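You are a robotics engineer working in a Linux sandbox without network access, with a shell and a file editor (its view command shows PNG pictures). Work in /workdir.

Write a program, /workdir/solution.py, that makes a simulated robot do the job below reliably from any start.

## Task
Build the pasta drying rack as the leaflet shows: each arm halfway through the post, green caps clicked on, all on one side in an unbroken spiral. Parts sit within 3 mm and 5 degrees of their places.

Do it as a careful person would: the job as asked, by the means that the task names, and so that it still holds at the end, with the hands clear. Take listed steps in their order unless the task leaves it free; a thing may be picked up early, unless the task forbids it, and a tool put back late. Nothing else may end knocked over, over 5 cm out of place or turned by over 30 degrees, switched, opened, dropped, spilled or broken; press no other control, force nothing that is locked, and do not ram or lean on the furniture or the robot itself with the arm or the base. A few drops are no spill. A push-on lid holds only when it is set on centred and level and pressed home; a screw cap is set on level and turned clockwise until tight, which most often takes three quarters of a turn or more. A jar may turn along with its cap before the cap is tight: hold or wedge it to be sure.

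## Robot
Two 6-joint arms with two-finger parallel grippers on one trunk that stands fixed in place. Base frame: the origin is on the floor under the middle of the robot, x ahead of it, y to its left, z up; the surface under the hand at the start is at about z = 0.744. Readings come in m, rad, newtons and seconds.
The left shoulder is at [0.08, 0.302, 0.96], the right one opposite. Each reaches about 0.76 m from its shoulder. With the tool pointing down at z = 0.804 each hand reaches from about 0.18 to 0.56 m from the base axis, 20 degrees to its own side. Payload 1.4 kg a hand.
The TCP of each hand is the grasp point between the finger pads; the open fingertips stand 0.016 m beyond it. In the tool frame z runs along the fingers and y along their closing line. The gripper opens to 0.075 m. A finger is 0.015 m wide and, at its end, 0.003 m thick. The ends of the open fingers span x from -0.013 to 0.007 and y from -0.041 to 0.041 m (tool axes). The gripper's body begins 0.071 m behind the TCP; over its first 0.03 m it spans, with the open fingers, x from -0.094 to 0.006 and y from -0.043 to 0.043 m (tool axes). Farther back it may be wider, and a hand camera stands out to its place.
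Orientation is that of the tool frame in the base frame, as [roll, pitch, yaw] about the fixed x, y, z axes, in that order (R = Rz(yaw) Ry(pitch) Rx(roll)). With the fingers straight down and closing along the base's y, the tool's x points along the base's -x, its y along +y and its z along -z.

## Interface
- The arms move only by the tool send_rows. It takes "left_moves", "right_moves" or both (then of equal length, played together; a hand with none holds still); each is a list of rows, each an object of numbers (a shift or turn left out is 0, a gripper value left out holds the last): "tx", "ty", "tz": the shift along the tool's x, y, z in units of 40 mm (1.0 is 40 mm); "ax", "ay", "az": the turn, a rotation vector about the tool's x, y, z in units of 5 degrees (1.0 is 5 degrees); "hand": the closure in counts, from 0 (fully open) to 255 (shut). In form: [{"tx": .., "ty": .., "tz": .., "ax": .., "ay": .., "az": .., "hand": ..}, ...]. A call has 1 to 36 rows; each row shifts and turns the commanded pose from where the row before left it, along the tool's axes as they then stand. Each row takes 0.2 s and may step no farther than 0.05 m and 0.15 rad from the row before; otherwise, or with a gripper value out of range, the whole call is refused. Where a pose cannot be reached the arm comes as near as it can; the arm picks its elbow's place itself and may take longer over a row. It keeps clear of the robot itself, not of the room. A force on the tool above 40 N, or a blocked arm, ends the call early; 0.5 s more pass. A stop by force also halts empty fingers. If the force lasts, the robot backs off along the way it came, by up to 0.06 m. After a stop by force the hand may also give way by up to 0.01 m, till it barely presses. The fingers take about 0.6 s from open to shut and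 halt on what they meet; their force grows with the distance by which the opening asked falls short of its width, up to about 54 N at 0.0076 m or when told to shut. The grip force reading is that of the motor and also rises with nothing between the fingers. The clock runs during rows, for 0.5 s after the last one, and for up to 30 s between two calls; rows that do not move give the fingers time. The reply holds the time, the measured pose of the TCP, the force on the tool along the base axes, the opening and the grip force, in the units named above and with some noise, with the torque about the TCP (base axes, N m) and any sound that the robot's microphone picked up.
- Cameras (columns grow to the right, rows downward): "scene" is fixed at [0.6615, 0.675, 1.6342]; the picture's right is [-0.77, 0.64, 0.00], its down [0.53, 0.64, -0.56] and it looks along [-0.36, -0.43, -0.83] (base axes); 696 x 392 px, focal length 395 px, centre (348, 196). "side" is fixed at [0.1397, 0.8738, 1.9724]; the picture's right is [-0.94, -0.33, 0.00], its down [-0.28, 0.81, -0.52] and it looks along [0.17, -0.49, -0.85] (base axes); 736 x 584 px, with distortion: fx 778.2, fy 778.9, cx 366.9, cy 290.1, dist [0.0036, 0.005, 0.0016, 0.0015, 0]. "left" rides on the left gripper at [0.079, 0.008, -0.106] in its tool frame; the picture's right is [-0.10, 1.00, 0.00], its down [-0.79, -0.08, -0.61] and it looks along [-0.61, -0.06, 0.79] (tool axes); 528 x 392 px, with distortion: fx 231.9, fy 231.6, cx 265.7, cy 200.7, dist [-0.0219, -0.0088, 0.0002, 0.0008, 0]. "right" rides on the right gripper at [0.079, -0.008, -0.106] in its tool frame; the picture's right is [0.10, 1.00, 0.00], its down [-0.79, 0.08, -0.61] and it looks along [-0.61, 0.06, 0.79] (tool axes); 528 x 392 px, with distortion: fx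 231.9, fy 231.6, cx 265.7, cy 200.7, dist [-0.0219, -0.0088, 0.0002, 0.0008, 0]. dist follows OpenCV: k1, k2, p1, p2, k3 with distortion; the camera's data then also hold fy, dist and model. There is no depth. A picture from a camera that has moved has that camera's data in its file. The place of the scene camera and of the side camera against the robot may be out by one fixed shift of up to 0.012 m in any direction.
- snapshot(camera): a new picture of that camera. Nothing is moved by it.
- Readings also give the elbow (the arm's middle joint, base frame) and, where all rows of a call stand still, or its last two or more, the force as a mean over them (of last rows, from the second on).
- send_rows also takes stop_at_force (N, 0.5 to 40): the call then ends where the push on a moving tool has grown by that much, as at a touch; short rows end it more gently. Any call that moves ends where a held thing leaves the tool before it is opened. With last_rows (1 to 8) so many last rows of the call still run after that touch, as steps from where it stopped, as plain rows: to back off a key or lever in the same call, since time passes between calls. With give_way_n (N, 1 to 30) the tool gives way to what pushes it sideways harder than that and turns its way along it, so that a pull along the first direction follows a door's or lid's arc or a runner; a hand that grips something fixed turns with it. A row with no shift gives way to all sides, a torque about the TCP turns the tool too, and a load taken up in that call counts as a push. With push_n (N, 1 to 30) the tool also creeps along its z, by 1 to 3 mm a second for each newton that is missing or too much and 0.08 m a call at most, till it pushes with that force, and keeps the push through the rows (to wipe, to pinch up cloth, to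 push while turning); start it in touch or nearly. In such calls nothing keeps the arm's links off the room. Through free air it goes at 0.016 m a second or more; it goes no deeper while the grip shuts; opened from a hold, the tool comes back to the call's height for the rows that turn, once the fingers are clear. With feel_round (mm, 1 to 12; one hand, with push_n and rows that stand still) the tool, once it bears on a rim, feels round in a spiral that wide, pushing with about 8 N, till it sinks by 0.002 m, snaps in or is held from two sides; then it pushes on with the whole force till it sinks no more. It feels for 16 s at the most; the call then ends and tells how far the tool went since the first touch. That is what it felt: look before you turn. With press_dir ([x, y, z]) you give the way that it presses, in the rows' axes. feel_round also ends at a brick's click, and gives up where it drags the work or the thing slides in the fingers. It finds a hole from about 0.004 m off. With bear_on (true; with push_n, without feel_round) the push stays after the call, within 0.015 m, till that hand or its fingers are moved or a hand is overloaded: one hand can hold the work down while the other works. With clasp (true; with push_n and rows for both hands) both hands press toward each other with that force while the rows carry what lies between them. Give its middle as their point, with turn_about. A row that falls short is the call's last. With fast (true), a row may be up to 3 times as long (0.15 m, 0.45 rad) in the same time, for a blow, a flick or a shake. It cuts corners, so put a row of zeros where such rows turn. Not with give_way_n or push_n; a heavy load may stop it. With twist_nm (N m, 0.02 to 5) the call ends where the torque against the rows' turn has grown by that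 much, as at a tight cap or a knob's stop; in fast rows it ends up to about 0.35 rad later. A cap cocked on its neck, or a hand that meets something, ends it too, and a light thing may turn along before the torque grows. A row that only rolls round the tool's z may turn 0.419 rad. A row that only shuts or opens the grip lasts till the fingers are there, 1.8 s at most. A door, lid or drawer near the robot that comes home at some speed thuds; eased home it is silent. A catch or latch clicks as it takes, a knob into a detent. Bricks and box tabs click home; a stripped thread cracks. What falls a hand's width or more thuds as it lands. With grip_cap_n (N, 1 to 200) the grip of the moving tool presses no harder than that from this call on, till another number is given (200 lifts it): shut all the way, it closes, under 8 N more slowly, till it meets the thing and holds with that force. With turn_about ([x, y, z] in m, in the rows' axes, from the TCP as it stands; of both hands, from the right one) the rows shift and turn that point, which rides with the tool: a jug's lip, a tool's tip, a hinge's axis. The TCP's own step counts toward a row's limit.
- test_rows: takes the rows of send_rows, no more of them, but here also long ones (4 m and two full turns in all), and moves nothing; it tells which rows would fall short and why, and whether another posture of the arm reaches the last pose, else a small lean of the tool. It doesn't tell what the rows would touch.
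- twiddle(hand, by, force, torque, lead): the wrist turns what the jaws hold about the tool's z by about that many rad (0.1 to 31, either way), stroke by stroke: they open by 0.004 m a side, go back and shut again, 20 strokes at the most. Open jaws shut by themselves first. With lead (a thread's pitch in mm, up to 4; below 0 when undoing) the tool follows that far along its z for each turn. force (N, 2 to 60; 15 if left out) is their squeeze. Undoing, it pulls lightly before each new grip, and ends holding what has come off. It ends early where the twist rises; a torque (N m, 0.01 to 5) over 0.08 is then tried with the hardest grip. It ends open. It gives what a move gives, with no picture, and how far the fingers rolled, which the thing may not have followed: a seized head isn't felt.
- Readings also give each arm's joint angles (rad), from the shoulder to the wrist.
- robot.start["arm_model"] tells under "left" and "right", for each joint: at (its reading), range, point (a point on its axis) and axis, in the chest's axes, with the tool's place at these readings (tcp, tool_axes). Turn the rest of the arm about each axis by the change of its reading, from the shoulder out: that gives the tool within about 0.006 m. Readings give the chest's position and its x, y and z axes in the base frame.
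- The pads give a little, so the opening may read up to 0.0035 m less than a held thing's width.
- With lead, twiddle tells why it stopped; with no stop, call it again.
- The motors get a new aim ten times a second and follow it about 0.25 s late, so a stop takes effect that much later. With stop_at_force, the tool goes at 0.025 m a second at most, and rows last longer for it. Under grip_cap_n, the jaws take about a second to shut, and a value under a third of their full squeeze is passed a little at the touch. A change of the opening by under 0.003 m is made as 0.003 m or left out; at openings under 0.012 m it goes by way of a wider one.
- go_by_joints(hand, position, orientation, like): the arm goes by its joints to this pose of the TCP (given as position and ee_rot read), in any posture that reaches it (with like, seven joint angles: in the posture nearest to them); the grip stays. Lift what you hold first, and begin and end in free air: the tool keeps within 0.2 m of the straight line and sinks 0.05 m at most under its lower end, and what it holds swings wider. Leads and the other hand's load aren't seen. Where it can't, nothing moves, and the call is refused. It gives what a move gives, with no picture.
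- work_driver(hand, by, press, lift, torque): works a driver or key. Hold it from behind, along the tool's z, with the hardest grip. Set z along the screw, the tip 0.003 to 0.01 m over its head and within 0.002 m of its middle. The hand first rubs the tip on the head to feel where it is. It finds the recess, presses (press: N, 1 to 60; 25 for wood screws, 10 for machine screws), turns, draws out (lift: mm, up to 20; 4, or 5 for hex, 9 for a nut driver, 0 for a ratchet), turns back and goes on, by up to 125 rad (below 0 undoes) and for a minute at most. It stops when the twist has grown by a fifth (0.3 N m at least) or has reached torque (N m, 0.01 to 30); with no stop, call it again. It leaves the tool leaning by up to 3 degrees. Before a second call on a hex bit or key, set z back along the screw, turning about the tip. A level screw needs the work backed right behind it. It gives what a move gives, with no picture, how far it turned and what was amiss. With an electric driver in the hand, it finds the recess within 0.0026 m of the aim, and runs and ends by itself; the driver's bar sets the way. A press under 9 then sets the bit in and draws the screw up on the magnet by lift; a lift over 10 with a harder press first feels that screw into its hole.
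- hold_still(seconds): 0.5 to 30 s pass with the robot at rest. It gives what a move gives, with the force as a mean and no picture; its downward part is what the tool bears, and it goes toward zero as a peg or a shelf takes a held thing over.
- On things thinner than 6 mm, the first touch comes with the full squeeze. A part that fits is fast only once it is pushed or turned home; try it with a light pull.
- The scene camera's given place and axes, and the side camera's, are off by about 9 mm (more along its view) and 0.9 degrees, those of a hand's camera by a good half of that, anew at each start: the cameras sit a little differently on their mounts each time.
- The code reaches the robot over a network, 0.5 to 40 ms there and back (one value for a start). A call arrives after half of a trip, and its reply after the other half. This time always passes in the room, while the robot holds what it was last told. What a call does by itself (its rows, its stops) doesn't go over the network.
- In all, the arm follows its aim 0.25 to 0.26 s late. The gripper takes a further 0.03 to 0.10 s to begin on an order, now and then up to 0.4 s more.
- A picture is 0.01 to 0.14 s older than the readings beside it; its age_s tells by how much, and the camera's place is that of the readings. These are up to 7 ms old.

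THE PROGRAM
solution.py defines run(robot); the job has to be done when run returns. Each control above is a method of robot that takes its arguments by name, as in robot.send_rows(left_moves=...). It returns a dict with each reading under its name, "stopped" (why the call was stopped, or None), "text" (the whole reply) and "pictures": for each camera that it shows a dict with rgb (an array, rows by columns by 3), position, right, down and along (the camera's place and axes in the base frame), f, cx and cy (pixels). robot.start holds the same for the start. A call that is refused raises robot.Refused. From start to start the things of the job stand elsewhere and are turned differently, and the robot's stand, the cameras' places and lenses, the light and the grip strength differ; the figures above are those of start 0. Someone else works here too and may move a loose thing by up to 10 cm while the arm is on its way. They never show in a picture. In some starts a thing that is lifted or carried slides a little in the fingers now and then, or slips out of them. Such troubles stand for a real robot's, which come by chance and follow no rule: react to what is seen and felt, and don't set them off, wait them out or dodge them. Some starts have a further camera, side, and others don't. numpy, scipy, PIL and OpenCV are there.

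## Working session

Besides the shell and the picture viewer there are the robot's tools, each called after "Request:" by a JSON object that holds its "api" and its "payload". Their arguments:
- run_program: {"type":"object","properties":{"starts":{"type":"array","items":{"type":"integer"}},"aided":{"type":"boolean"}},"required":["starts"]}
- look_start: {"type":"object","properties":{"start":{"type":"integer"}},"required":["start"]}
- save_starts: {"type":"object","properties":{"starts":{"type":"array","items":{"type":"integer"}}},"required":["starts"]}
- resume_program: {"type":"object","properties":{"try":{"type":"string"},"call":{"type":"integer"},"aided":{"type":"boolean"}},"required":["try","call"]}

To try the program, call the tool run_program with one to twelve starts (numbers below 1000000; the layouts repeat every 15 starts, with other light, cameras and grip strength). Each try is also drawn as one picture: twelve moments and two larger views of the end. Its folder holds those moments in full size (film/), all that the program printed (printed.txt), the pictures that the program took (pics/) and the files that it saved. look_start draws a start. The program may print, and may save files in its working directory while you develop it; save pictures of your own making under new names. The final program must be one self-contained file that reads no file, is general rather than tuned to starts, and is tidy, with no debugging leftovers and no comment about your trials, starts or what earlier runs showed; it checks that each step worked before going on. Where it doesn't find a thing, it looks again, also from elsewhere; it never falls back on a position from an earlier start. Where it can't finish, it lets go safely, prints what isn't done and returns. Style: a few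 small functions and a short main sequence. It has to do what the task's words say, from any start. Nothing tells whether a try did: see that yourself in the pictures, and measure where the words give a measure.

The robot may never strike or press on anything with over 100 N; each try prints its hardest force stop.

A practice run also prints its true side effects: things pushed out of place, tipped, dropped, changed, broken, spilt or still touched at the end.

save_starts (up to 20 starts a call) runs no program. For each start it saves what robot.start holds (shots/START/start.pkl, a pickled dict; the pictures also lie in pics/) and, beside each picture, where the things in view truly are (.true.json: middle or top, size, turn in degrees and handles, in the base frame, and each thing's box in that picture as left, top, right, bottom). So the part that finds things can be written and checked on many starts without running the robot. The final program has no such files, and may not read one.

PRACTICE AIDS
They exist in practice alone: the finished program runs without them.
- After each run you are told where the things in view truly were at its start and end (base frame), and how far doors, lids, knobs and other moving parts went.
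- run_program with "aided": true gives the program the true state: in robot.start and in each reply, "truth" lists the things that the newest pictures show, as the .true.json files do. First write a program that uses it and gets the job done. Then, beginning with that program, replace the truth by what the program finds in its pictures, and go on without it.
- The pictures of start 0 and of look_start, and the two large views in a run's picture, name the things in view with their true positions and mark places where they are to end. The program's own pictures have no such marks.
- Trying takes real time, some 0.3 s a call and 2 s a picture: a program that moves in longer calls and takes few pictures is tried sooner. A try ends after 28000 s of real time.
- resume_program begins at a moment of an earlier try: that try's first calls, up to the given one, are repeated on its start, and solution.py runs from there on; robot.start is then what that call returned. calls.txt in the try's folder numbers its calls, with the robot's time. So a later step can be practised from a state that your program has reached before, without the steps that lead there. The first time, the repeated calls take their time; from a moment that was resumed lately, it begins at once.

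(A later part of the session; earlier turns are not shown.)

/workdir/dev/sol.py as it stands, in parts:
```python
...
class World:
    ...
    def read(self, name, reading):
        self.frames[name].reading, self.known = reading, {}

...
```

```bash
cd /workdir && cat src/l_*.py src/m_*.py src/z_dev.py; cat dev/harness.py dev/log.sh dev/e
```

```text
# ---------------------------------------------------------------- caps

MOUTH = pose(-CAP_HALF * MM * Z, np.pi * X)
CAP_DEPTH = ARM_TIP + CAP_HALF - CAP_SEAT
PLAY_ON_ARM = spread((0.1, 0.1, 0.3), (0.3, 0.3, 1000))
CAP_PLACE = np.array([0.52, 0.36])


def on_tip(depth, roll):
    return pose((ARM_TIP + CAP_HALF - depth) * MM * Z, roll * DEG * Z)


def capping_poses(arm_pose, grasp, roll):
    near, home = (arm_pose @ on_tip(depth, roll) @ grasp for depth in (-30, CAP_DEPTH))
    return near, home, backed(home)


def cap_grasps(world, cap):
    """Grasps of a cap that stands on the table, with their costs."""
    at = world[cap][:3, 3]
    yaw = heading(at - FOOT[LEFT][:3, 3])
    return [(abs(pitch - 70) * 1e-4 + abs(aside) * 4e-5,
             inv(world[cap]) @ tool_pose(at + 0.001 * Z, yaw + aside * DEG, pitch * DEG) @ pose(-PINCH))
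            for pitch in (110, 95, 80, 70, 60, 50, 44, 38) for aside in (0, -25, 25, -50, 50, -75, 75)]


def loose_caps(world):
    return [cap for cap in CAPS if cap in world.on("table")]


def plan_cap(rig, arm):
    """The loose cap, and the grasp, that suit an arm best."""
    world, space = rig.world, later_space(rig, LEFT, rig.world)

    def merit(option):
        cap, grasp = option
        now = 2 * picking_merit(space, world[cap] @ grasp)
        return now > 0 and min(now, max(space.merit(*capping_poses(world[arm], grasp, roll)) for roll in range(0, 360, 15)) + 0.004)

    options = [(cost, (cap, grasp)) for cap in loose_caps(world) for cost, grasp in cap_grasps(world, cap)]
    return best_of(options, merit, "take a cap", 0.015)


def squeeze(rig, arm, force):
    """Both hands push toward each other along an arm."""
    tip, along = (rig.world[arm] @ TIP)[:3, 3], rig.world[arm][:3, 2]
    rig.follow({hand: [limb.wanted] * 3 for hand, limb in rig.limbs.items()},
               {hand: (tip, -SIDE[hand] * force * along) for hand in HANDS})


def press_cap(rig, arm):
    """Presses the cap in the left hand onto an arm, which the right hand holds against it, until it clicks."""
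    world, cap, room = rig.world, rig.held(LEFT), later_space(rig, LEFT, rig.world)
    grasp = inv(world[cap]) @ world[LEFT]
    rolls = [(-0.002 * leeway(rig.limbs[LEFT].angles(capping_poses(world[arm], grasp, roll)[1])), roll) for roll in range(0, 360, 10)]
    roll = best_of(rolls, lambda roll: room.merit(*capping_poses(world[arm], grasp, roll)), "put on " + cap, 0.015)

    def tool(depth):
        return tool_for(world, LEFT, cap, world[arm] @ on_tip(depth, roll))

    rig.travel(LEFT, tool(-30))
    hold_end(rig, RIGHT, arm, HEAD)
    world.attach(arm, RIGHT)
    world.loosen(arm, spread(0.7, (0.4, 0.4, 0)))
    rig.check(LEFT, [cap], 3)
    rig.check(RIGHT, [arm], 0.3)
    rig.glide(LEFT, tool(-12))
    CHECKPOINT(rig, f'cap{arm[-1]}_lined')  # DEV
    rig.clicked = False
    feel_in(rig, LEFT, LEFT, arm, on_tip(0, roll) @ MOUTH, MOUTH, depth=10, force=0.5)
    rig.glide(LEFT, tool(CAP_DEPTH), push=TOUCHING)
    for force in range(6, 43, 6):
        if not rig.clicked:
            squeeze(rig, arm, force)
            LOG('  squeeze', force, offset(world[arm], world[cap])[:3] / MM, rig.reply['left_ft_force'], rig.reply['right_ft_force'])  # DEV
    squeeze(rig, arm, 0)
    if not rig.clicked:
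        raise Setback(cap + " did not click on")
    world.put(cap, arm, on_tip(CAP_DEPTH, 0))
    world.seat(cap, arm, on_tip(CAP_DEPTH, 0), PLAY_ON_ARM)
    let_go(rig, LEFT)
    rig.check(LEFT, [cap], 3)
    centre_and_let_go(rig, RIGHT, arm, moved=2)


def mount_cap(rig, k):
    arm = rig.threaded[k]
    if not rig.world.on(arm):
        if not rig.held(LEFT):
            pick(rig, LEFT, *facing(rig, k, (70, 125), (107 if k % 3 else 87, 100), lambda: plan_cap(rig, arm)))
        press_cap(rig, arm)


def gather_caps(rig):
    """Moves the caps that are in the rack's way."""
    world = rig.world
    for cap in world.on(LEFT) + loose_caps(world):
        if cap in loose_caps(world) and racks_ground(rig)[cells(world[cap][:3, 3])]:
            space = rig.space(LEFT, width=OPENING)
            with contextlib.suppress(NoWay):
                pick(rig, LEFT, cap, best_of(cap_grasps(world, cap), lambda grasp: 2 * picking_merit(space, world[cap] @ grasp),
                                             "move " + cap, 0.015))
        if rig.held(LEFT):
            put_down(rig, LEFT, pose(CAP_HALF * MM * Z), CAP_PLACE)
# ---------------------------------------------------------------- the job

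def look_around(rig):
    survey(rig, AS_LAID_OUT, least_views=6)
    post = inv(rig.world["table"]) @ rig.world["post"]
    rig.world.put("post rest", "table", pose(apply(post, 0.132 * Z) * [1, 1, 0], heading(post[:3, 2]) * Z))
    park(rig, RIGHT)
    rig.spot = work_spot(rig)


def mount_arms(rig, tier):
    for k in sorted(tier, key=lambda k: abs(wrap(hole_heading(rig.world["post"], k) - HANDY_HEADING))):
        LOG('ARM', k, round(hole_heading(rig.world["post"], k) / DEG))  # DEV
        persist(rig, mount_arm, k)


def true_up(rig):
    """Looks the rack over from both sides and slides back any arm that is off centre."""
    world = rig.world
    for _ in range(3):
        for hand, moved in zip(HANDS, (2, 0.1)):
            rig.look_from(hand, "post", [0.26 * Z], distances=(0.24, 0.3), pitches=(18, 30, 42))
            rig.check(hand, ARMS, moved)
            park(rig, hand)
        LOG('off', np.array([off_centre(world, arm) for arm in ARMS]) / MM)  # DEV
        astray = [arm for arm in ARMS if abs(off_centre(world, arm)) > 1.5 * MM]
        if not astray:
            return
        for arm in astray:
            for hand, end in sorted(itertools.product(HANDS, (HEAD, TAIL)),
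                                    key=lambda way: norm(apply(world[arm], way[1] * 0.13 * Z) - FOOT[way[0]][:3, 3])):
                with contextlib.suppress(NoWay):
                    hold_end(rig, hand, arm, end)
                    centre_and_let_go(rig, hand, arm, moved=1)
                    park(rig, *HANDS)
                    break
    raise Setback("not all arms are halfway through")


def recover(rig):
    """Frees the hands from whatever they were at, keeping loose parts in them, and looks where things are."""
    for hand, limb in rig.limbs.items():
        name = rig.held(hand)
        if name and limb.width < EMPTY and not rig.world.frames[name].seat:
            rig.world.put(name, "table", NOWHERE)
        if limb.shut and (not rig.held(hand) or rig.world.frames[name].seat):
            let_go(rig, hand)
        elif limb.refuge is not None:
            rig.glide(hand, limb.refuge, push=TOUCHING)
    survey(rig, {name: stances for name, stances in AS_LAID_OUT.items() if rig.world.frames[name].parent == "table" and rig.world.parts(name)})


def persist(rig, step, *args):
    """Does a step; after a setback it looks round and tries again."""
    for attempt in range(TRIES):
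        try:
            if attempt:
                recover(rig)
            return step(rig, *args)
        except Setback as setback:
            LOG('SETBACK', setback, __import__('traceback').format_exc().count('') and [f.name for f in __import__('traceback').extract_tb(setback.__traceback__)][1:])  # DEV
            reason = setback
    raise reason


TRIES = 2
STEPS = [(look_around,), (gather_caps,), (mount_post,), (slide_rack,), (mount_arms, (0, 1, 2)), *((mount_cap, k) for k in (2, 1, 0)),
         (mount_arms, (3, 4, 5)), *((mount_cap, k) for k in (5, 4, 3)), (true_up,)]


def run(robot):
    rig = Rig(robot)
    for step, *args in STEPS:
        step(rig, *args)
import sys; sys.path.insert(0, '/workdir/dev')
import harness; harness.install(globals())
"""dev logging for real runs: out.txt, shots.pkl (pictures+world before fit), ck_*.pkl checkpoints; cfg.py chooses steps/resume"""
import pickle,sys,os,time,traceback,numpy as np,cv2,copy,runpy
def install(G):
    G=G['run'].__globals__; globals().update({k:v for k,v in G.items() if k[:2]!='__'})
    G['run']=lambda robot:run_dev(G,robot)
def short(n): return ''.join(w[0] if not w[-1].isdigit() else w for w in n.split())
def wstate(w): return {n:(f.parent,f.reading,f.local) for n,f in w.frames.items()},w.covariance.copy()
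def wload(w,st):
    for n,v in st[0].items(): f=w.frames[n]; f.parent,f.reading,f.local=v
    w.covariance=np.array(st[1],float); w.known={}
class Spy:
    def __init__(s,robot): s.r=robot; s.start=robot.start; s.n=0; s.truth=robot.start.get('truth'); s.Refused=robot.Refused; s.t=0
    def __getattr__(s,name):
        def call(**kw):
            r=getattr(s.r,name)(**kw); s.n+=1; s.truth=r.get('truth') or s.truth; s.t=r.get('time_s',s.t)
            if name!='snapshot' and hasattr(s,'rig'): pickle.dump(dict(n=s.n,name=name,kw=kw,r={k:v for k,v in r.items() if k!='pictures'},aim={h:l.aim for h,l in s.rig.limbs.items()}),s.calls); s.calls.flush()
            if name=='snapshot': s.pic=r['pictures'][kw['camera']]; return r
            h=kw.get('hand') or ('left' if 'left_moves' in kw else 'right'); rows=kw.get(h+'_moves',[])
            ex=[l for l in r['text'].split('\n') if l and not l.startswith(('left_','right_','time_s','chest','left joints','right joints'))]
            print(f"    #{s.n} t{s.t:.0f} {name[:4]} {h[0]} n{len(rows)}",*[k for k in kw if k[-5:]!='moves' and name=='send_rows'],np.array(r[h+'_position'])*1e3,'F',r[h+'_ft_force'],'w',r[h+'_grip_width'],*(['!!',ex] if ex else []),*(['STOP',r['stopped']] if r['stopped'] else []))
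            return r
        return call
def errors(w,th,names):
    out=[]
    for n in names:
        T=[t for t in th or [] if t['name'].endswith(n.split()[0])]
        if not T: continue
        c=apply(w[n],w.frames[n].shape.centre); t=min(T,key=lambda t:norm(c-t['centre']))
        if norm(c-t['centre'])<.04 or n in('base','post'): out.append(f"{short(n)}{np.round((c-t['centre'])/MM).astype(int).tolist()}".replace(' ','')+(f"y{t['yaw']:.0f}t{t['tilt']:.0f}" if n in('base','post') else ''))
    return ' '.join(out)
def run_dev(G,robot):
    np.set_printoptions(precision=1,suppress=True,linewidth=200)
    cfg=runpy.run_path('/workdir/dev/cfg.py'); out=sys.stdout; sys.stdout=open('out.txt','w',buffering=1)
    spy=Spy(robot); S=int(os.getcwd().split('start')[-1].split('_')[0]); first=0; cur=[0]; t0=time.time()
    if cfg.get('RESUME'):
        d=os.path.dirname(cfg['RESUME']); st=pickle.load(open(cfg['RESUME'],'rb')); spy.start=pickle.load(open(d+'/start.pkl','rb'))
    pickle.dump(dict(spy.start),open('start.pkl','wb'))
    rig=spy.rig=Rig(spy); spy.calls=open('calls.pkl','wb'); shots=open('shots.pkl','wb'); G['LOG']=print
    if cfg.get('RESUME'):
        wload(rig.world,st['world']); rig.__dict__.update(st['rig']); rig.terrain.__dict__.update(st['terrain']); first=st['step']; spy.n=st['n']
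        for h in HANDS: rig.limbs[h].__dict__.update(st[h])
    def checkpoint(rig,tag):
        st=dict(world=wstate(rig.world),rig={k:v for k,v in rig.__dict__.items() if k not in('robot','world','terrain','limbs')},terrain=rig.terrain.__dict__,step=cur[0],n=spy.n)
        for h in HANDS: st[h]={k:v for k,v in rig.limbs[h].__dict__.items() if k!='world'}
        st['rig']['reply']=dict(rig.reply); pickle.dump(st,open(f'ck_{spy.n}_{tag}.pkl','wb'))
    G['CHECKPOINT']=checkpoint; pic0=Rig.picture; fit0=G['fit']; depth=[0]
    def picture(self,camera):
        p=pic0(self,camera); a,b=wstate(self.world); pickle.dump(dict(n=spy.n,cam=camera,pic=spy.pic,world=(a,b.astype(np.float32)),truth=spy.truth),shots); shots.flush(); return p
    def fit(w,p,names,*a,**k):
        depth[0]+=1
        try: sh=fit0(w,p,names,*a,**k)
        finally: depth[0]-=1
        if w is rig.world and not depth[0]:
            key=[n for n in sh if w.frames[n].parent in HANDS or n in('base','post')]; sh0=sh; sh={n:v for n,v in sh.items() if n in key or v<.5 or w.rides_on(n,'base')}
            print(f'   see#{spy.n}',p.camera[:5],' '.join(f'{short(n)}:{v*100:.0f}' for n,v in sh.items()),'|',errors(w,spy.truth,key)); sh=sh0
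        return sh
    Rig.picture=picture; G['fit']=fit
    try:
        if 'experiment' in cfg: cfg['experiment'](G,rig,spy,S); return
        for i,(step,*args) in list(enumerate(STEPS))[first:cfg.get('LAST')]:
            cur[0]=i; print(f'STEP {i} {step.__name__} {args} call {spy.n} t {spy.t:.0f} real {time.time()-t0:.0f}'); checkpoint(rig,f'step{i}')
            step(rig,*args) if step is mount_arms else persist(rig,step,*args)
        cur[0]+=1; checkpoint(rig,'end'); print('END',file=out)
    except Exception as e:
        traceback.print_exc(file=sys.stdout); print('FAILED step',cur[0],repr(e)[:150],file=out)
#!/bin/bash
# log.sh RUN FROMSTEP [all]
f=/workdir/runs/$1/out.txt
if [ "$3" = all ]; then sed -n "/STEP $2 /,\$p" $f | grep -v '^  File\|^    [a-z]\|\^\^' | cut -c1-230
else sed -n "/STEP $2 /,\$p" $f | grep -v '^  File\|^    [a-z]\|\^\^\|settle' | awk '!/^    #/ || /!!|STOP/' | cut -c1-230; fi
#!/bin/bash
# edit script from stdin (kept in tmp/edit.py), then build
[ "$1" = again ] || { echo "import sys; sys.path.insert(0,'/workdir/dev')"; echo "from ed import *"; cat; } > /workdir/tmp/edit.py
rm -rf /workdir/tmp/src_bak; cp -r /workdir/src /workdir/tmp/src_bak
python3 /workdir/tmp/edit.py 2>&1 | tail -4 | cut -c1-300; [ ${PIPESTATUS[0]} = 0 ] || { cp /workdir/tmp/src_bak/* /workdir/src/; exit 1; }
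python3 /workdir/dev/build.py && python3 -m py_compile /workdir/solution.py
```

```bash
cd /workdir && python3 - <<'E'
import re
p='dev/harness.py'; s=open(p).read()
s=s.replace("{n:(f.parent,f.reading,f.local) for n,f in w.frames.items()}","{n:(f.parent,f.reading,f.local,f.seat) for n,f in w.frames.items()}")
s=s.replace("f=w.frames[n]; f.parent,f.reading,f.local=v","f=w.frames[n]; f.parent,f.reading,f.local=v[:3]; f.seat=v[3] if len(v)>3 else None")
open(p,'w').write(s)
E
dev/log.sh 020_start30 12 | tail -30; echo ------; dev/log.sh 020_start10 8 | tail -40
```

```text
STEP 12 true_up [] call 696 t 928 real 1555
   see#698 left  p:94 c1:100 c2:100 a0:85 a1:91 a2:91 a3:93 a4:94 a5:93 | p[1,3,0]y159t0
   see#701 right p:89 c1:75 c2:100 c3:85 c4:100 c5:85 a0:100 a1:86 a2:94 a4:96 a5:95 | p[1,3,0]y159t0
   see#701 right a0:100 a1:85 a2:95 a4:96 a5:96 c1:78 c2:100 c3:94 c4:92 c5:67 p:84 | p[1,3,0]y159t0
   see#701 right a0:100 a1:87 a2:95 a4:96 a5:96 c1:78 c2:100 c3:95 c4:92 c5:67 p:83 | p[1,3,0]y159t0
SETBACK arm 3 did not show where expected ['true_up', 'check']
   see#705 scene b:100 p:93 c0:100 c1:100 c2:90 c3:92 c4:92 c5:100 a0:100 a1:98 a2:92 a3:79 a4:58 a5:90 | b[1,1,0]y-113t0 p[1,2,0]y159t0
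   see#706 side  b:77 p:88 c0:100 c1:100 c2:93 c3:100 c4:100 a0:93 a1:79 a2:88 a3:93 a4:80 a5:77 | b[1,1,0]y-113t0 p[1,2,0]y159t0
   see#707 left  b:98 p:100 c0:71 c1:88 c5:96 a3:100 a4:67 | b[1,1,0]y-113t0 p[1,1,0]y159t0
   see#708 right b:100 a4:100 a5:93 | b[1,1,0]y-113t0
   see#710 left  p:95 c1:100 c2:100 a0:90 a1:84 a2:84 a3:91 a4:92 a5:97 | p[2,1,0]y159t0
   see#713 right p:85 c1:89 c2:50 c3:96 c4:90 c5:69 a0:100 a1:85 a2:100 a4:87 a5:92 | p[2,1,0]y159t0
   see#713 right a0:100 a1:86 a2:100 a4:87 a5:91 c1:89 c2:44 c3:100 c4:90 c5:62 p:90 | p[2,1,0]y159t0
   see#713 right a0:100 a1:85 a2:100 a4:87 a5:93 c1:88 c2:44 c3:96 c4:89 c5:62 p:90 | p[2,1,0]y159t0
SETBACK arm 3 did not show where expected ['true_up', 'check']
Traceback (most recent call last):
<run_path>.Setback: arm 3 did not show where expected
------
  swing -95.6 -94.6 [-1.5 -0.2  0.1]
  swing 3.0 3.8 [-0.2  3.3  1.2]
   see#511 left  b:100 p:93 c0:100 c1:22 c2:75 a0:99 a1:95 a2:93 | b[0,-2,-1]y133t0 p[0,-2,1]y132t1
  centre -0.8
   see#513 left  b:98 p:87 c1:67 c2:86 a0:100 a1:97 a2:93 | b[1,-1,-1]y133t0 p[2,-1,1]y132t1 a2[1,-3,-1]
  centre -2.0
   see#515 left  b:100 p:90 a0:100 a1:100 a2:94 | b[2,-1,-1]y133t0 p[1,-1,1]y132t0 a2[1,-1,0]
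  centre -0.5
   see#518 left  b:100 p:91 c0:94 c1:100 a0:100 a1:99 a2:92 | b[1,-1,-1]y133t0 p[2,0,1]y132t0
  centre end 0.2
turn -12
  best turn the rack (1000, 0)
  best turn the rack (1000, 4)
   see#524 left  b:99 p:97 a0:78 a1:95 a2:97 | b[2,-3,-1]y133t0 p[1,-2,0]y132t0
   see#526 left  b:100 p:91 a0:80 a1:100 a2:88 | b[2,-3,-1]y133t0 p[1,-2,1]y132t0
   see#532 right b:82 p:82 c0:50 c1:95 c2:100 a0:88 a1:98 a2:96 | b[1,-1,-1]y133t0 p[-1,-1,1]y133t0
   see#534 right b:87 p:79 c0:56 c1:100 c2:97 a0:90 a1:97 a2:95 | b[1,-1,-1]y133t0 p[0,-1,1]y133t0
  swing -14.7 -15.3 [ 0.4 -0.5  0.2]
  swing 3.0 3.4 [ 0.1 -0.1  0.6]
   see#544 left  b:100 p:90 c0:97 c1:70 a0:99 a1:90 a2:92 | b[1,0,-1]y126t0 p[1,-1,0]y124t0
  centre -0.9
   see#547 left  b:100 p:91 c0:93 c1:80 a0:100 a1:93 a2:91 | b[1,0,-1]y126t0 p[1,0,0]y124t0 a0[1,-1,0]
  centre -0.4
   see#550 left  b:100 p:94 c0:100 c1:78 c2:100 a0:100 a1:91 a2:94 a5:11 | b[1,0,-1]y126t0 p[1,-1,0]y124t0
  centre end -0.6
turn -4
  best take an arm (16, 1)
   see#554 right b:94 p:97 a0:96 a1:100 a2:81 | b[2,0,-1]y126t0 p[1,-1,0]y124t0
    #555 t725 send r n5 [ 286.9 -401.6  799.2] F [-0.5, -0.2, 0.7] w 0.0437 !! ["right hand out of reach, approached as far as the arm can: row 3 (row 3: the arm would meet the robot's body; short by 0.007 m and 0.0 rad)"]
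SETBACK the right arm did not get where it was sent ['mount_arm', 'pick', 'take_hold', 'glide', 'follow']
   see#560 scene b:96 p:97 a0:100 a2:97 | b[1,-3,-1]y126t0 p[1,-3,0]y124t0
   see#561 side  b:99 p:95 c0:100 c1:92 c2:100 a0:98 a1:75 a2:82 | b[1,-3,-1]y126t0 p[1,-3,0]y124t0
   see#562 left  b:99 p:100 c0:100 | b[1,-3,-1]y126t0 p[1,-3,0]y124t0
   see#563 right b:100 p:100 c1:94 c2:100 a0:84 a1:88 | b[1,-3,-1]y126t0 p[1,-3,0]y124t0
  best take an arm (16, 1)
   see#566 right b:91 p:98 a0:94 a1:100 a2:88 | b[1,-3,-1]y126t0 p[1,-3,0]y124t0
    #567 t737 send r n5 [ 284.8 -396.6  798.9] F [-0.3, -0.8, -0.5] w 0.0437 !! ["right hand out of reach, approached as far as the arm can: row 3 (row 3: the arm would meet the robot's body; short by 0.008 m and 0.0 rad)"]
SETBACK the right arm did not get where it was sent ['mount_arm', 'pick', 'take_hold', 'glide', 'follow']
Traceback (most recent call last):
<run_path>.Setback: the right arm did not get where it was sent
```

```bash
cd /workdir && dev/log.sh 020_start13 7 | tail -25; echo ------; dev/log.sh 020_start7 6 | tail -30; echo -----;  dev/log.sh 020_start2 10 | tail -22; cat dev/view.py dev/zoom.py
```

```text
STEP 7 mount_cap [0] call 326 t 400 real 596
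turn 36
  best turn the rack (1000, 0)
  best turn the rack (1000, 2)
   see#330 left  b:97 p:93 c0:100 c1:100 a0:87 a1:86 a2:100 | b[4,0,-4]y35t0 p[3,0,-3]y-145t0
   see#332 left  b:96 p:94 c0:100 c1:100 a0:92 a1:82 a2:79 | b[4,0,-4]y35t0 p[4,0,-3]y-145t0
   see#337 right b:100 p:83 a0:89 a1:67 a2:84 | b[5,0,-4]y35t0 p[5,-1,-2]y-145t0
   see#339 right b:86 p:74 c1:50 a0:81 a1:87 a2:92 | b[4,0,-4]y35t0 p[5,-1,-2]y-145t0
SETBACK the right arm cannot reach that far ['mount_cap', 'facing', 'turn_rack', 'swing', 'line']
   see#348 scene b:96 p:91 c0:100 c1:64 a0:90 a1:97 a2:96 | b[3,0,-3]y35t0 p[3,0,-2]y-145t0
   see#349 side  b:100 c1:100 a0:100 a1:100 | b[3,0,-3]y35t0
   see#350 left  b:82 p:96 c0:100 a0:83 a1:90 a2:75 | b[3,0,-3]y35t0 p[4,0,-2]y-145t0
   see#351 right  | 
turn 36
  best turn the rack (1000, 0)
  best turn the rack (1000, 2)
   see#354 left  b:97 p:96 c0:100 c1:100 a0:86 a1:83 a2:100 | b[4,0,-3]y35t0 p[3,0,-2]y-145t0
   see#356 left  b:96 p:90 c0:100 c1:100 a0:93 a1:77 a2:100 | b[4,0,-3]y35t0 p[3,0,-2]y-145t0
   see#361 right b:98 p:82 c0:50 a0:93 a1:81 a2:82 | b[3,0,-3]y35t0 p[4,0,-1]y-145t0
   see#363 right b:86 p:79 c1:57 a0:82 a1:84 a2:92 | b[3,1,-3]y35t0 p[4,0,-1]y-145t0
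SETBACK the right arm cannot reach that far ['mount_cap', 'facing', 'turn_rack', 'swing', 'line']
Traceback (most recent call last):
<run_path>.Setback: the right arm cannot reach that far
------
STEP 6 mount_cap [1] call 328 t 406 real 581
  best take a cap (15, 0)
   see#331 left   | 
   see#333 left   | 
  best put on cap 2 (15, -1)
  best hold arm 2 (11, 0)
   see#341 right b:97 p:74 c1:17 a0:99 a2:78 a3:78 | b[-1,-3,-1]y38t0 p[-1,-4,0]y-142t0
   see#343 right b:97 p:80 a0:99 a2:68 a3:84 | b[0,-3,-1]y38t0 p[0,-4,0]y-142t0
   see#346 left  b:99 p:95 c1:100 c2:83 a0:97 a2:80 a3:92 | b[-1,-2,-1]y38t0 p[-1,-3,0]y-142t0 c2[-1,-3,0] a2[-1,-2,-1]
   see#347 right b:97 p:75 a0:98 a2:36 a3:76 | b[-1,-2,-1]y38t0 p[-1,-3,0]y-142t0 a2[-2,-2,-1]
   see#347 right a2:26 | a2[-2,-2,-1]
   see#347 right a2:26 | a2[-2,-2,-1]
SETBACK arm 2 did not show where expected ['mount_cap', 'press_cap', 'check']
   see#353 scene b:95 p:90 a0:89 a2:86 a3:72 | b[-1,-2,-1]y38t0 p[-1,-4,0]y-142t0
   see#354 side  b:98 p:87 c1:88 c2:67 a0:97 a2:90 a3:96 | b[-1,-2,-1]y38t0 p[-1,-4,0]y-142t0 c2[-1,-1,0]
   see#355 left  b:100 p:100 c1:100 c2:61 a0:94 a2:85 | b[-1,-2,-1]y38t0 p[-1,-3,0]y-142t0 c2[-1,0,0]
   see#356 right b:100 p:100 a0:71 a2:91 a3:91 | b[-1,-2,-1]y38t0 p[-1,-3,-1]y-142t0
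  best put on cap 2 (15, -1)
  best hold arm 2 (11, 0)
   see#360 right b:98 p:77 a0:97 a2:45 a3:67 | b[0,-3,-1]y38t0 p[0,-4,0]y-142t0
   see#360 right a0:98 a2:50 a3:72 b:98 p:78 | b[0,-3,-1]y38t0 p[0,-4,0]y-142t0
   see#362 right b:99 p:71 a0:100 a2:58 a3:83 | b[0,-3,-1]y38t0 p[0,-4,0]y-142t0
   see#365 left  b:98 p:92 c1:100 c2:61 a0:96 a2:90 a3:96 | b[-1,-2,-1]y38t0 p[-1,-3,0]y-142t0 c2[-1,-2,1] a2[-1,-3,-1]
   see#366 right b:98 p:79 a0:98 a2:46 a3:73 | b[-1,-2,-1]y38t0 p[-1,-3,0]y-142t0 a2[-1,-3,-1]
   see#366 right a2:38 | a2[-1,-3,-1]
   see#366 right a2:32 | a2[-1,-3,-1]
SETBACK arm 2 did not show where expected ['mount_cap', 'press_cap', 'check']
Traceback (most recent call last):
<run_path>.Setback: arm 2 did not show where expected
-----
   see#773 right a0:91 a1:81 a2:80 a3:83 a4:39 a5:92 b:100 c0:90 c1:41 c3:79 c4:92 p:86 | b[2,-2,-2]y-146t0 p[2,-2,-1]y124t0
SETBACK arm 4 did not show where expected ['mount_cap', 'press_cap', 'hold_end', 'take_hold', 'check']
   see#779 scene b:100 c5:29 a2:70 a3:75 a4:92 | b[2,-2,-1]y-146t0 c5[1,0,-1]
   see#780 side  b:100 p:85 c0:73 c1:35 c3:91 c4:69 a0:93 a1:71 a2:96 a3:81 a4:94 a5:78 | b[1,-1,-1]y-146t0 p[1,-2,0]y124t0
   see#781 left  b:100 p:100 c4:95 c5:67 a0:82 a1:78 a2:86 a3:80 a4:77 a5:55 | b[1,-2,-1]y-146t0 p[1,-1,-1]y124t0 c5[1,0,0]
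   see#782 right b:100 p:100 c1:57 c3:100 a0:75 a4:100 a5:89 | b[1,-2,-1]y-146t0 p[1,-1,-1]y124t0
  best put on cap 5 (15, 0)
  best hold arm 4 (11, 0)
   see#786 right b:100 p:89 c0:62 c1:79 c3:90 c4:100 a0:98 a1:93 a2:82 a3:88 a4:81 a5:97 | b[2,-2,-1]y-146t0 p[2,-1,-1]y124t0
   see#788 right b:99 p:89 c0:67 c1:47 c3:75 c4:85 a0:90 a1:93 a2:89 a3:84 a4:64 a5:99 | b[1,-2,-1]y-146t0 p[1,-2,0]y124t0
   see#791 left  b:100 p:99 c1:67 c4:100 c5:90 a0:100 a1:89 a2:81 a3:91 a4:94 a5:100 | b[2,-2,-1]y-146t0 p[1,-2,0]y124t0 c5[0,-2,0] a4[1,-2,0]
   see#792 right b:99 p:89 c0:92 c1:61 c3:81 a0:88 a1:93 a2:89 a3:89 a4:69 a5:95 | b[2,-2,-1]y-146t0 p[1,-2,-1]y124t0 a4[1,-3,0]
   see#795 left  b:99 p:100 c4:97 c5:100 a0:97 a1:96 a2:78 a3:93 a4:86 | b[2,-2,-1]y-146t0 p[1,-2,-1]y124t0 c5[0,-2,1] a4[0,-2,0]
   see#801 left  b:96 p:98 c4:100 c5:100 a0:88 a1:96 a2:94 a3:92 a4:89 | b[2,-2,-1]y-146t0 p[1,-2,-1]y124t0 c5[1,-3,0] a4[0,-2,0]
   dab [-0.7  0.7 -2.5] [ 0.7 -0.4  2.1] [ 0.1  0.6 10.3] [ 1.1  0.2 10.8  0.  -0.6 -0.3]
  squeeze 6 [  2.8  -1.5 126.5] [-1.0, 3.0, -0.6] [-1.4, -4.7, -0.3]
  squeeze 12 [  7.1  -3.4 122.5] [3.0, 9.9, -0.6] [-4.4, -11.1, 0.0]
    #805 t1010 send l n3 [ 550.   165.1 1000.3] F [-3.6, 9.0, -1.5] w 0.0189 !! ['heard: snap']
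  squeeze 18 [ 11.3  -3.8 118.3] [-3.6, 9.0, -1.5] [-3.2, -13.6, -0.1]
SETBACK the left arm cannot reach that far ['mount_cap', 'press_cap', 'let_go', 'withdraw', 'glide', 'line']
Traceback (most recent call last):
<run_path>.Setback: the left arm cannot reach that far
"""python3 view.py RUN "[call numbers]" cols scale [fit|raw|pre] [crop]: overlays of the program's pictures -> tmp/a.png"""
from cal import *
import cal,harness,glob
def shots(run):
    d=glob.glob(f'/workdir/runs/{run}')[0]; f=open(d+'/shots.pkl','rb'); out={}
    while True:
        try: e=pickle.load(f); out[e['n']]=e
        except Exception: break
    return pickle.load(open(d+'/start.pkl','rb')),out
class Dummy:
    def __init__(s,st): s.start=st
def rig_at(st,e):
    rig=Rig(Dummy(st)); harness.wload(rig.world,e['world']); return rig,Picture(e['cam'],e['pic'],rig.casts[e['cam']])
if __name__=='__main__':
    ims=[]; mode=sys.argv[5] if len(sys.argv)>5 else 'fit'; sc=float(sys.argv[4]); crop=eval(sys.argv[6]) if len(sys.argv)>6 else None
    for run,idx in zip(sys.argv[1].split(','),sys.argv[2].split(';')):
      st,S=shots(run)
      for n in eval(idx):
        rig,p=rig_at(st,S[n]); w=rig.world
        if mode=='pre': dots(p,Outline(w,p,w.parts()).pixels,(0,255,255))
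        if mode=='fit': fit(w,p,[k for k in w.parts()],0.0)
        im=canvas(p)
        if crop: im=im[crop[1]*3:crop[3]*3,crop[0]*3:crop[2]*3]
        im=cv2.resize(im,None,fx=sc/3,fy=sc/3,interpolation=cv2.INTER_AREA); cv2.putText(im,f'{run[-8:]} #{n} {S[n]["cam"]}',(3,14),0,.5,(0,255,255),1); ims.append(im)
    sheet(ims,int(sys.argv[3]))
def hit(w,p,name,px,z):
    T=inv(w[name])@w[p.camera]; xy=cv2.undistortPoints(np.array([[px]],float),np.array([[p.focal[0],0,p.centre[0]],[0,p.focal[1],p.centre[1]],[0,0,1]]),np.array(p.distortion,float))[0,0]
    d=T[:3,:3]@np.r_[xy,1]; return (T[:3,3]+d*(z*MM-T[2,3])/d[2])/MM
"""zoom.py RUNS "[n..];[n..]" cols name "point(mm)" halfwidth_px [pre|raw|fit]"""
from view import *
ims=[]; R=int(sys.argv[6]); mode=sys.argv[7] if len(sys.argv)>7 else 'raw'; K=max(2,round(200/R)); cal.SC=K
for run,idx in zip(sys.argv[1].split(','),sys.argv[2].split(';')):
    st,S=shots(run)
    for n in eval(idx):
        rig,p=rig_at(st,S[n]); w=rig.world; name=sys.argv[4]
        if name in HANDS: name=w.parts(name)[0]
        if mode=='pre': dots(p,Outline(w,p,w.parts()).pixels,(0,255,255))
        if mode=='fit': fit(w,p,w.parts(),0.)
        c=p.project(apply(inv(w[p.camera])@w[name],[np.array(eval(sys.argv[5]))*MM]))[0]
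        im=cv2.getRectSubPix(canvas(p),(2*R*K,2*R*K),tuple((c+.5)*K)); im=np.uint8(np.clip(im*(230/np.percentile(im,97)),0,255))
        if w[p.camera][2,1]>0: im=im[::-1,::-1].copy()
        cv2.putText(im,f'{run[-8:]} #{n} {S[n]["cam"]}',(3,14),0,.5,(0,255,255),1); ims.append(im)
sheet(ims,int(sys.argv[3]))
```

```bash
cd /workdir && dev/log.sh 020_start2 10 | head -12; cd dev; python3 view.py "020_start7,020_start2,020_start30" "[343,347];[773,801];[701,698]" 3 1.2 pre
```

```text
STEP 10 mount_cap [4] call 759 t 951 real 1539
  best take a cap (14, 0)
   see#762 left  b:89 c1:100 | b[2,-2,-2]y-146t0
   see#764 left  b:84 | b[2,-2,-2]y-146t0
  best put on cap 5 (15, 0)
  best hold arm 4 (11, 0)
   see#771 right b:100 p:93 c0:83 c1:53 c3:70 c4:80 a0:100 a1:77 a2:84 a3:84 a4:80 a5:97 | b[2,-2,-2]y-146t0 p[2,-2,-1]y124t0
   see#773 right b:100 p:82 c0:90 c1:41 c3:77 c4:85 a0:96 a1:81 a2:80 a3:83 a4:44 a5:91 | b[2,-2,-2]y-146t0 p[2,-2,-1]y124t0
   see#773 right a0:94 a1:81 a2:77 a3:85 a4:41 a5:92 b:100 c0:90 c1:41 c3:81 c4:85 p:85 | b[2,-2,-2]y-146t0 p[2,-2,-1]y124t0
   see#773 right a0:91 a1:81 a2:80 a3:83 a4:39 a5:92 b:100 c0:90 c1:41 c3:79 c4:92 p:86 | b[2,-2,-2]y-146t0 p[2,-2,-1]y124t0
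SETBACK arm 4 did not show where expected ['mount_cap', 'press_cap', 'hold_end', 'take_hold', 'check']
   see#779 scene b:100 c5:29 a2:70 a3:75 a4:92 | b[2,-2,-1]y-146t0 c5[1,0,-1]
```

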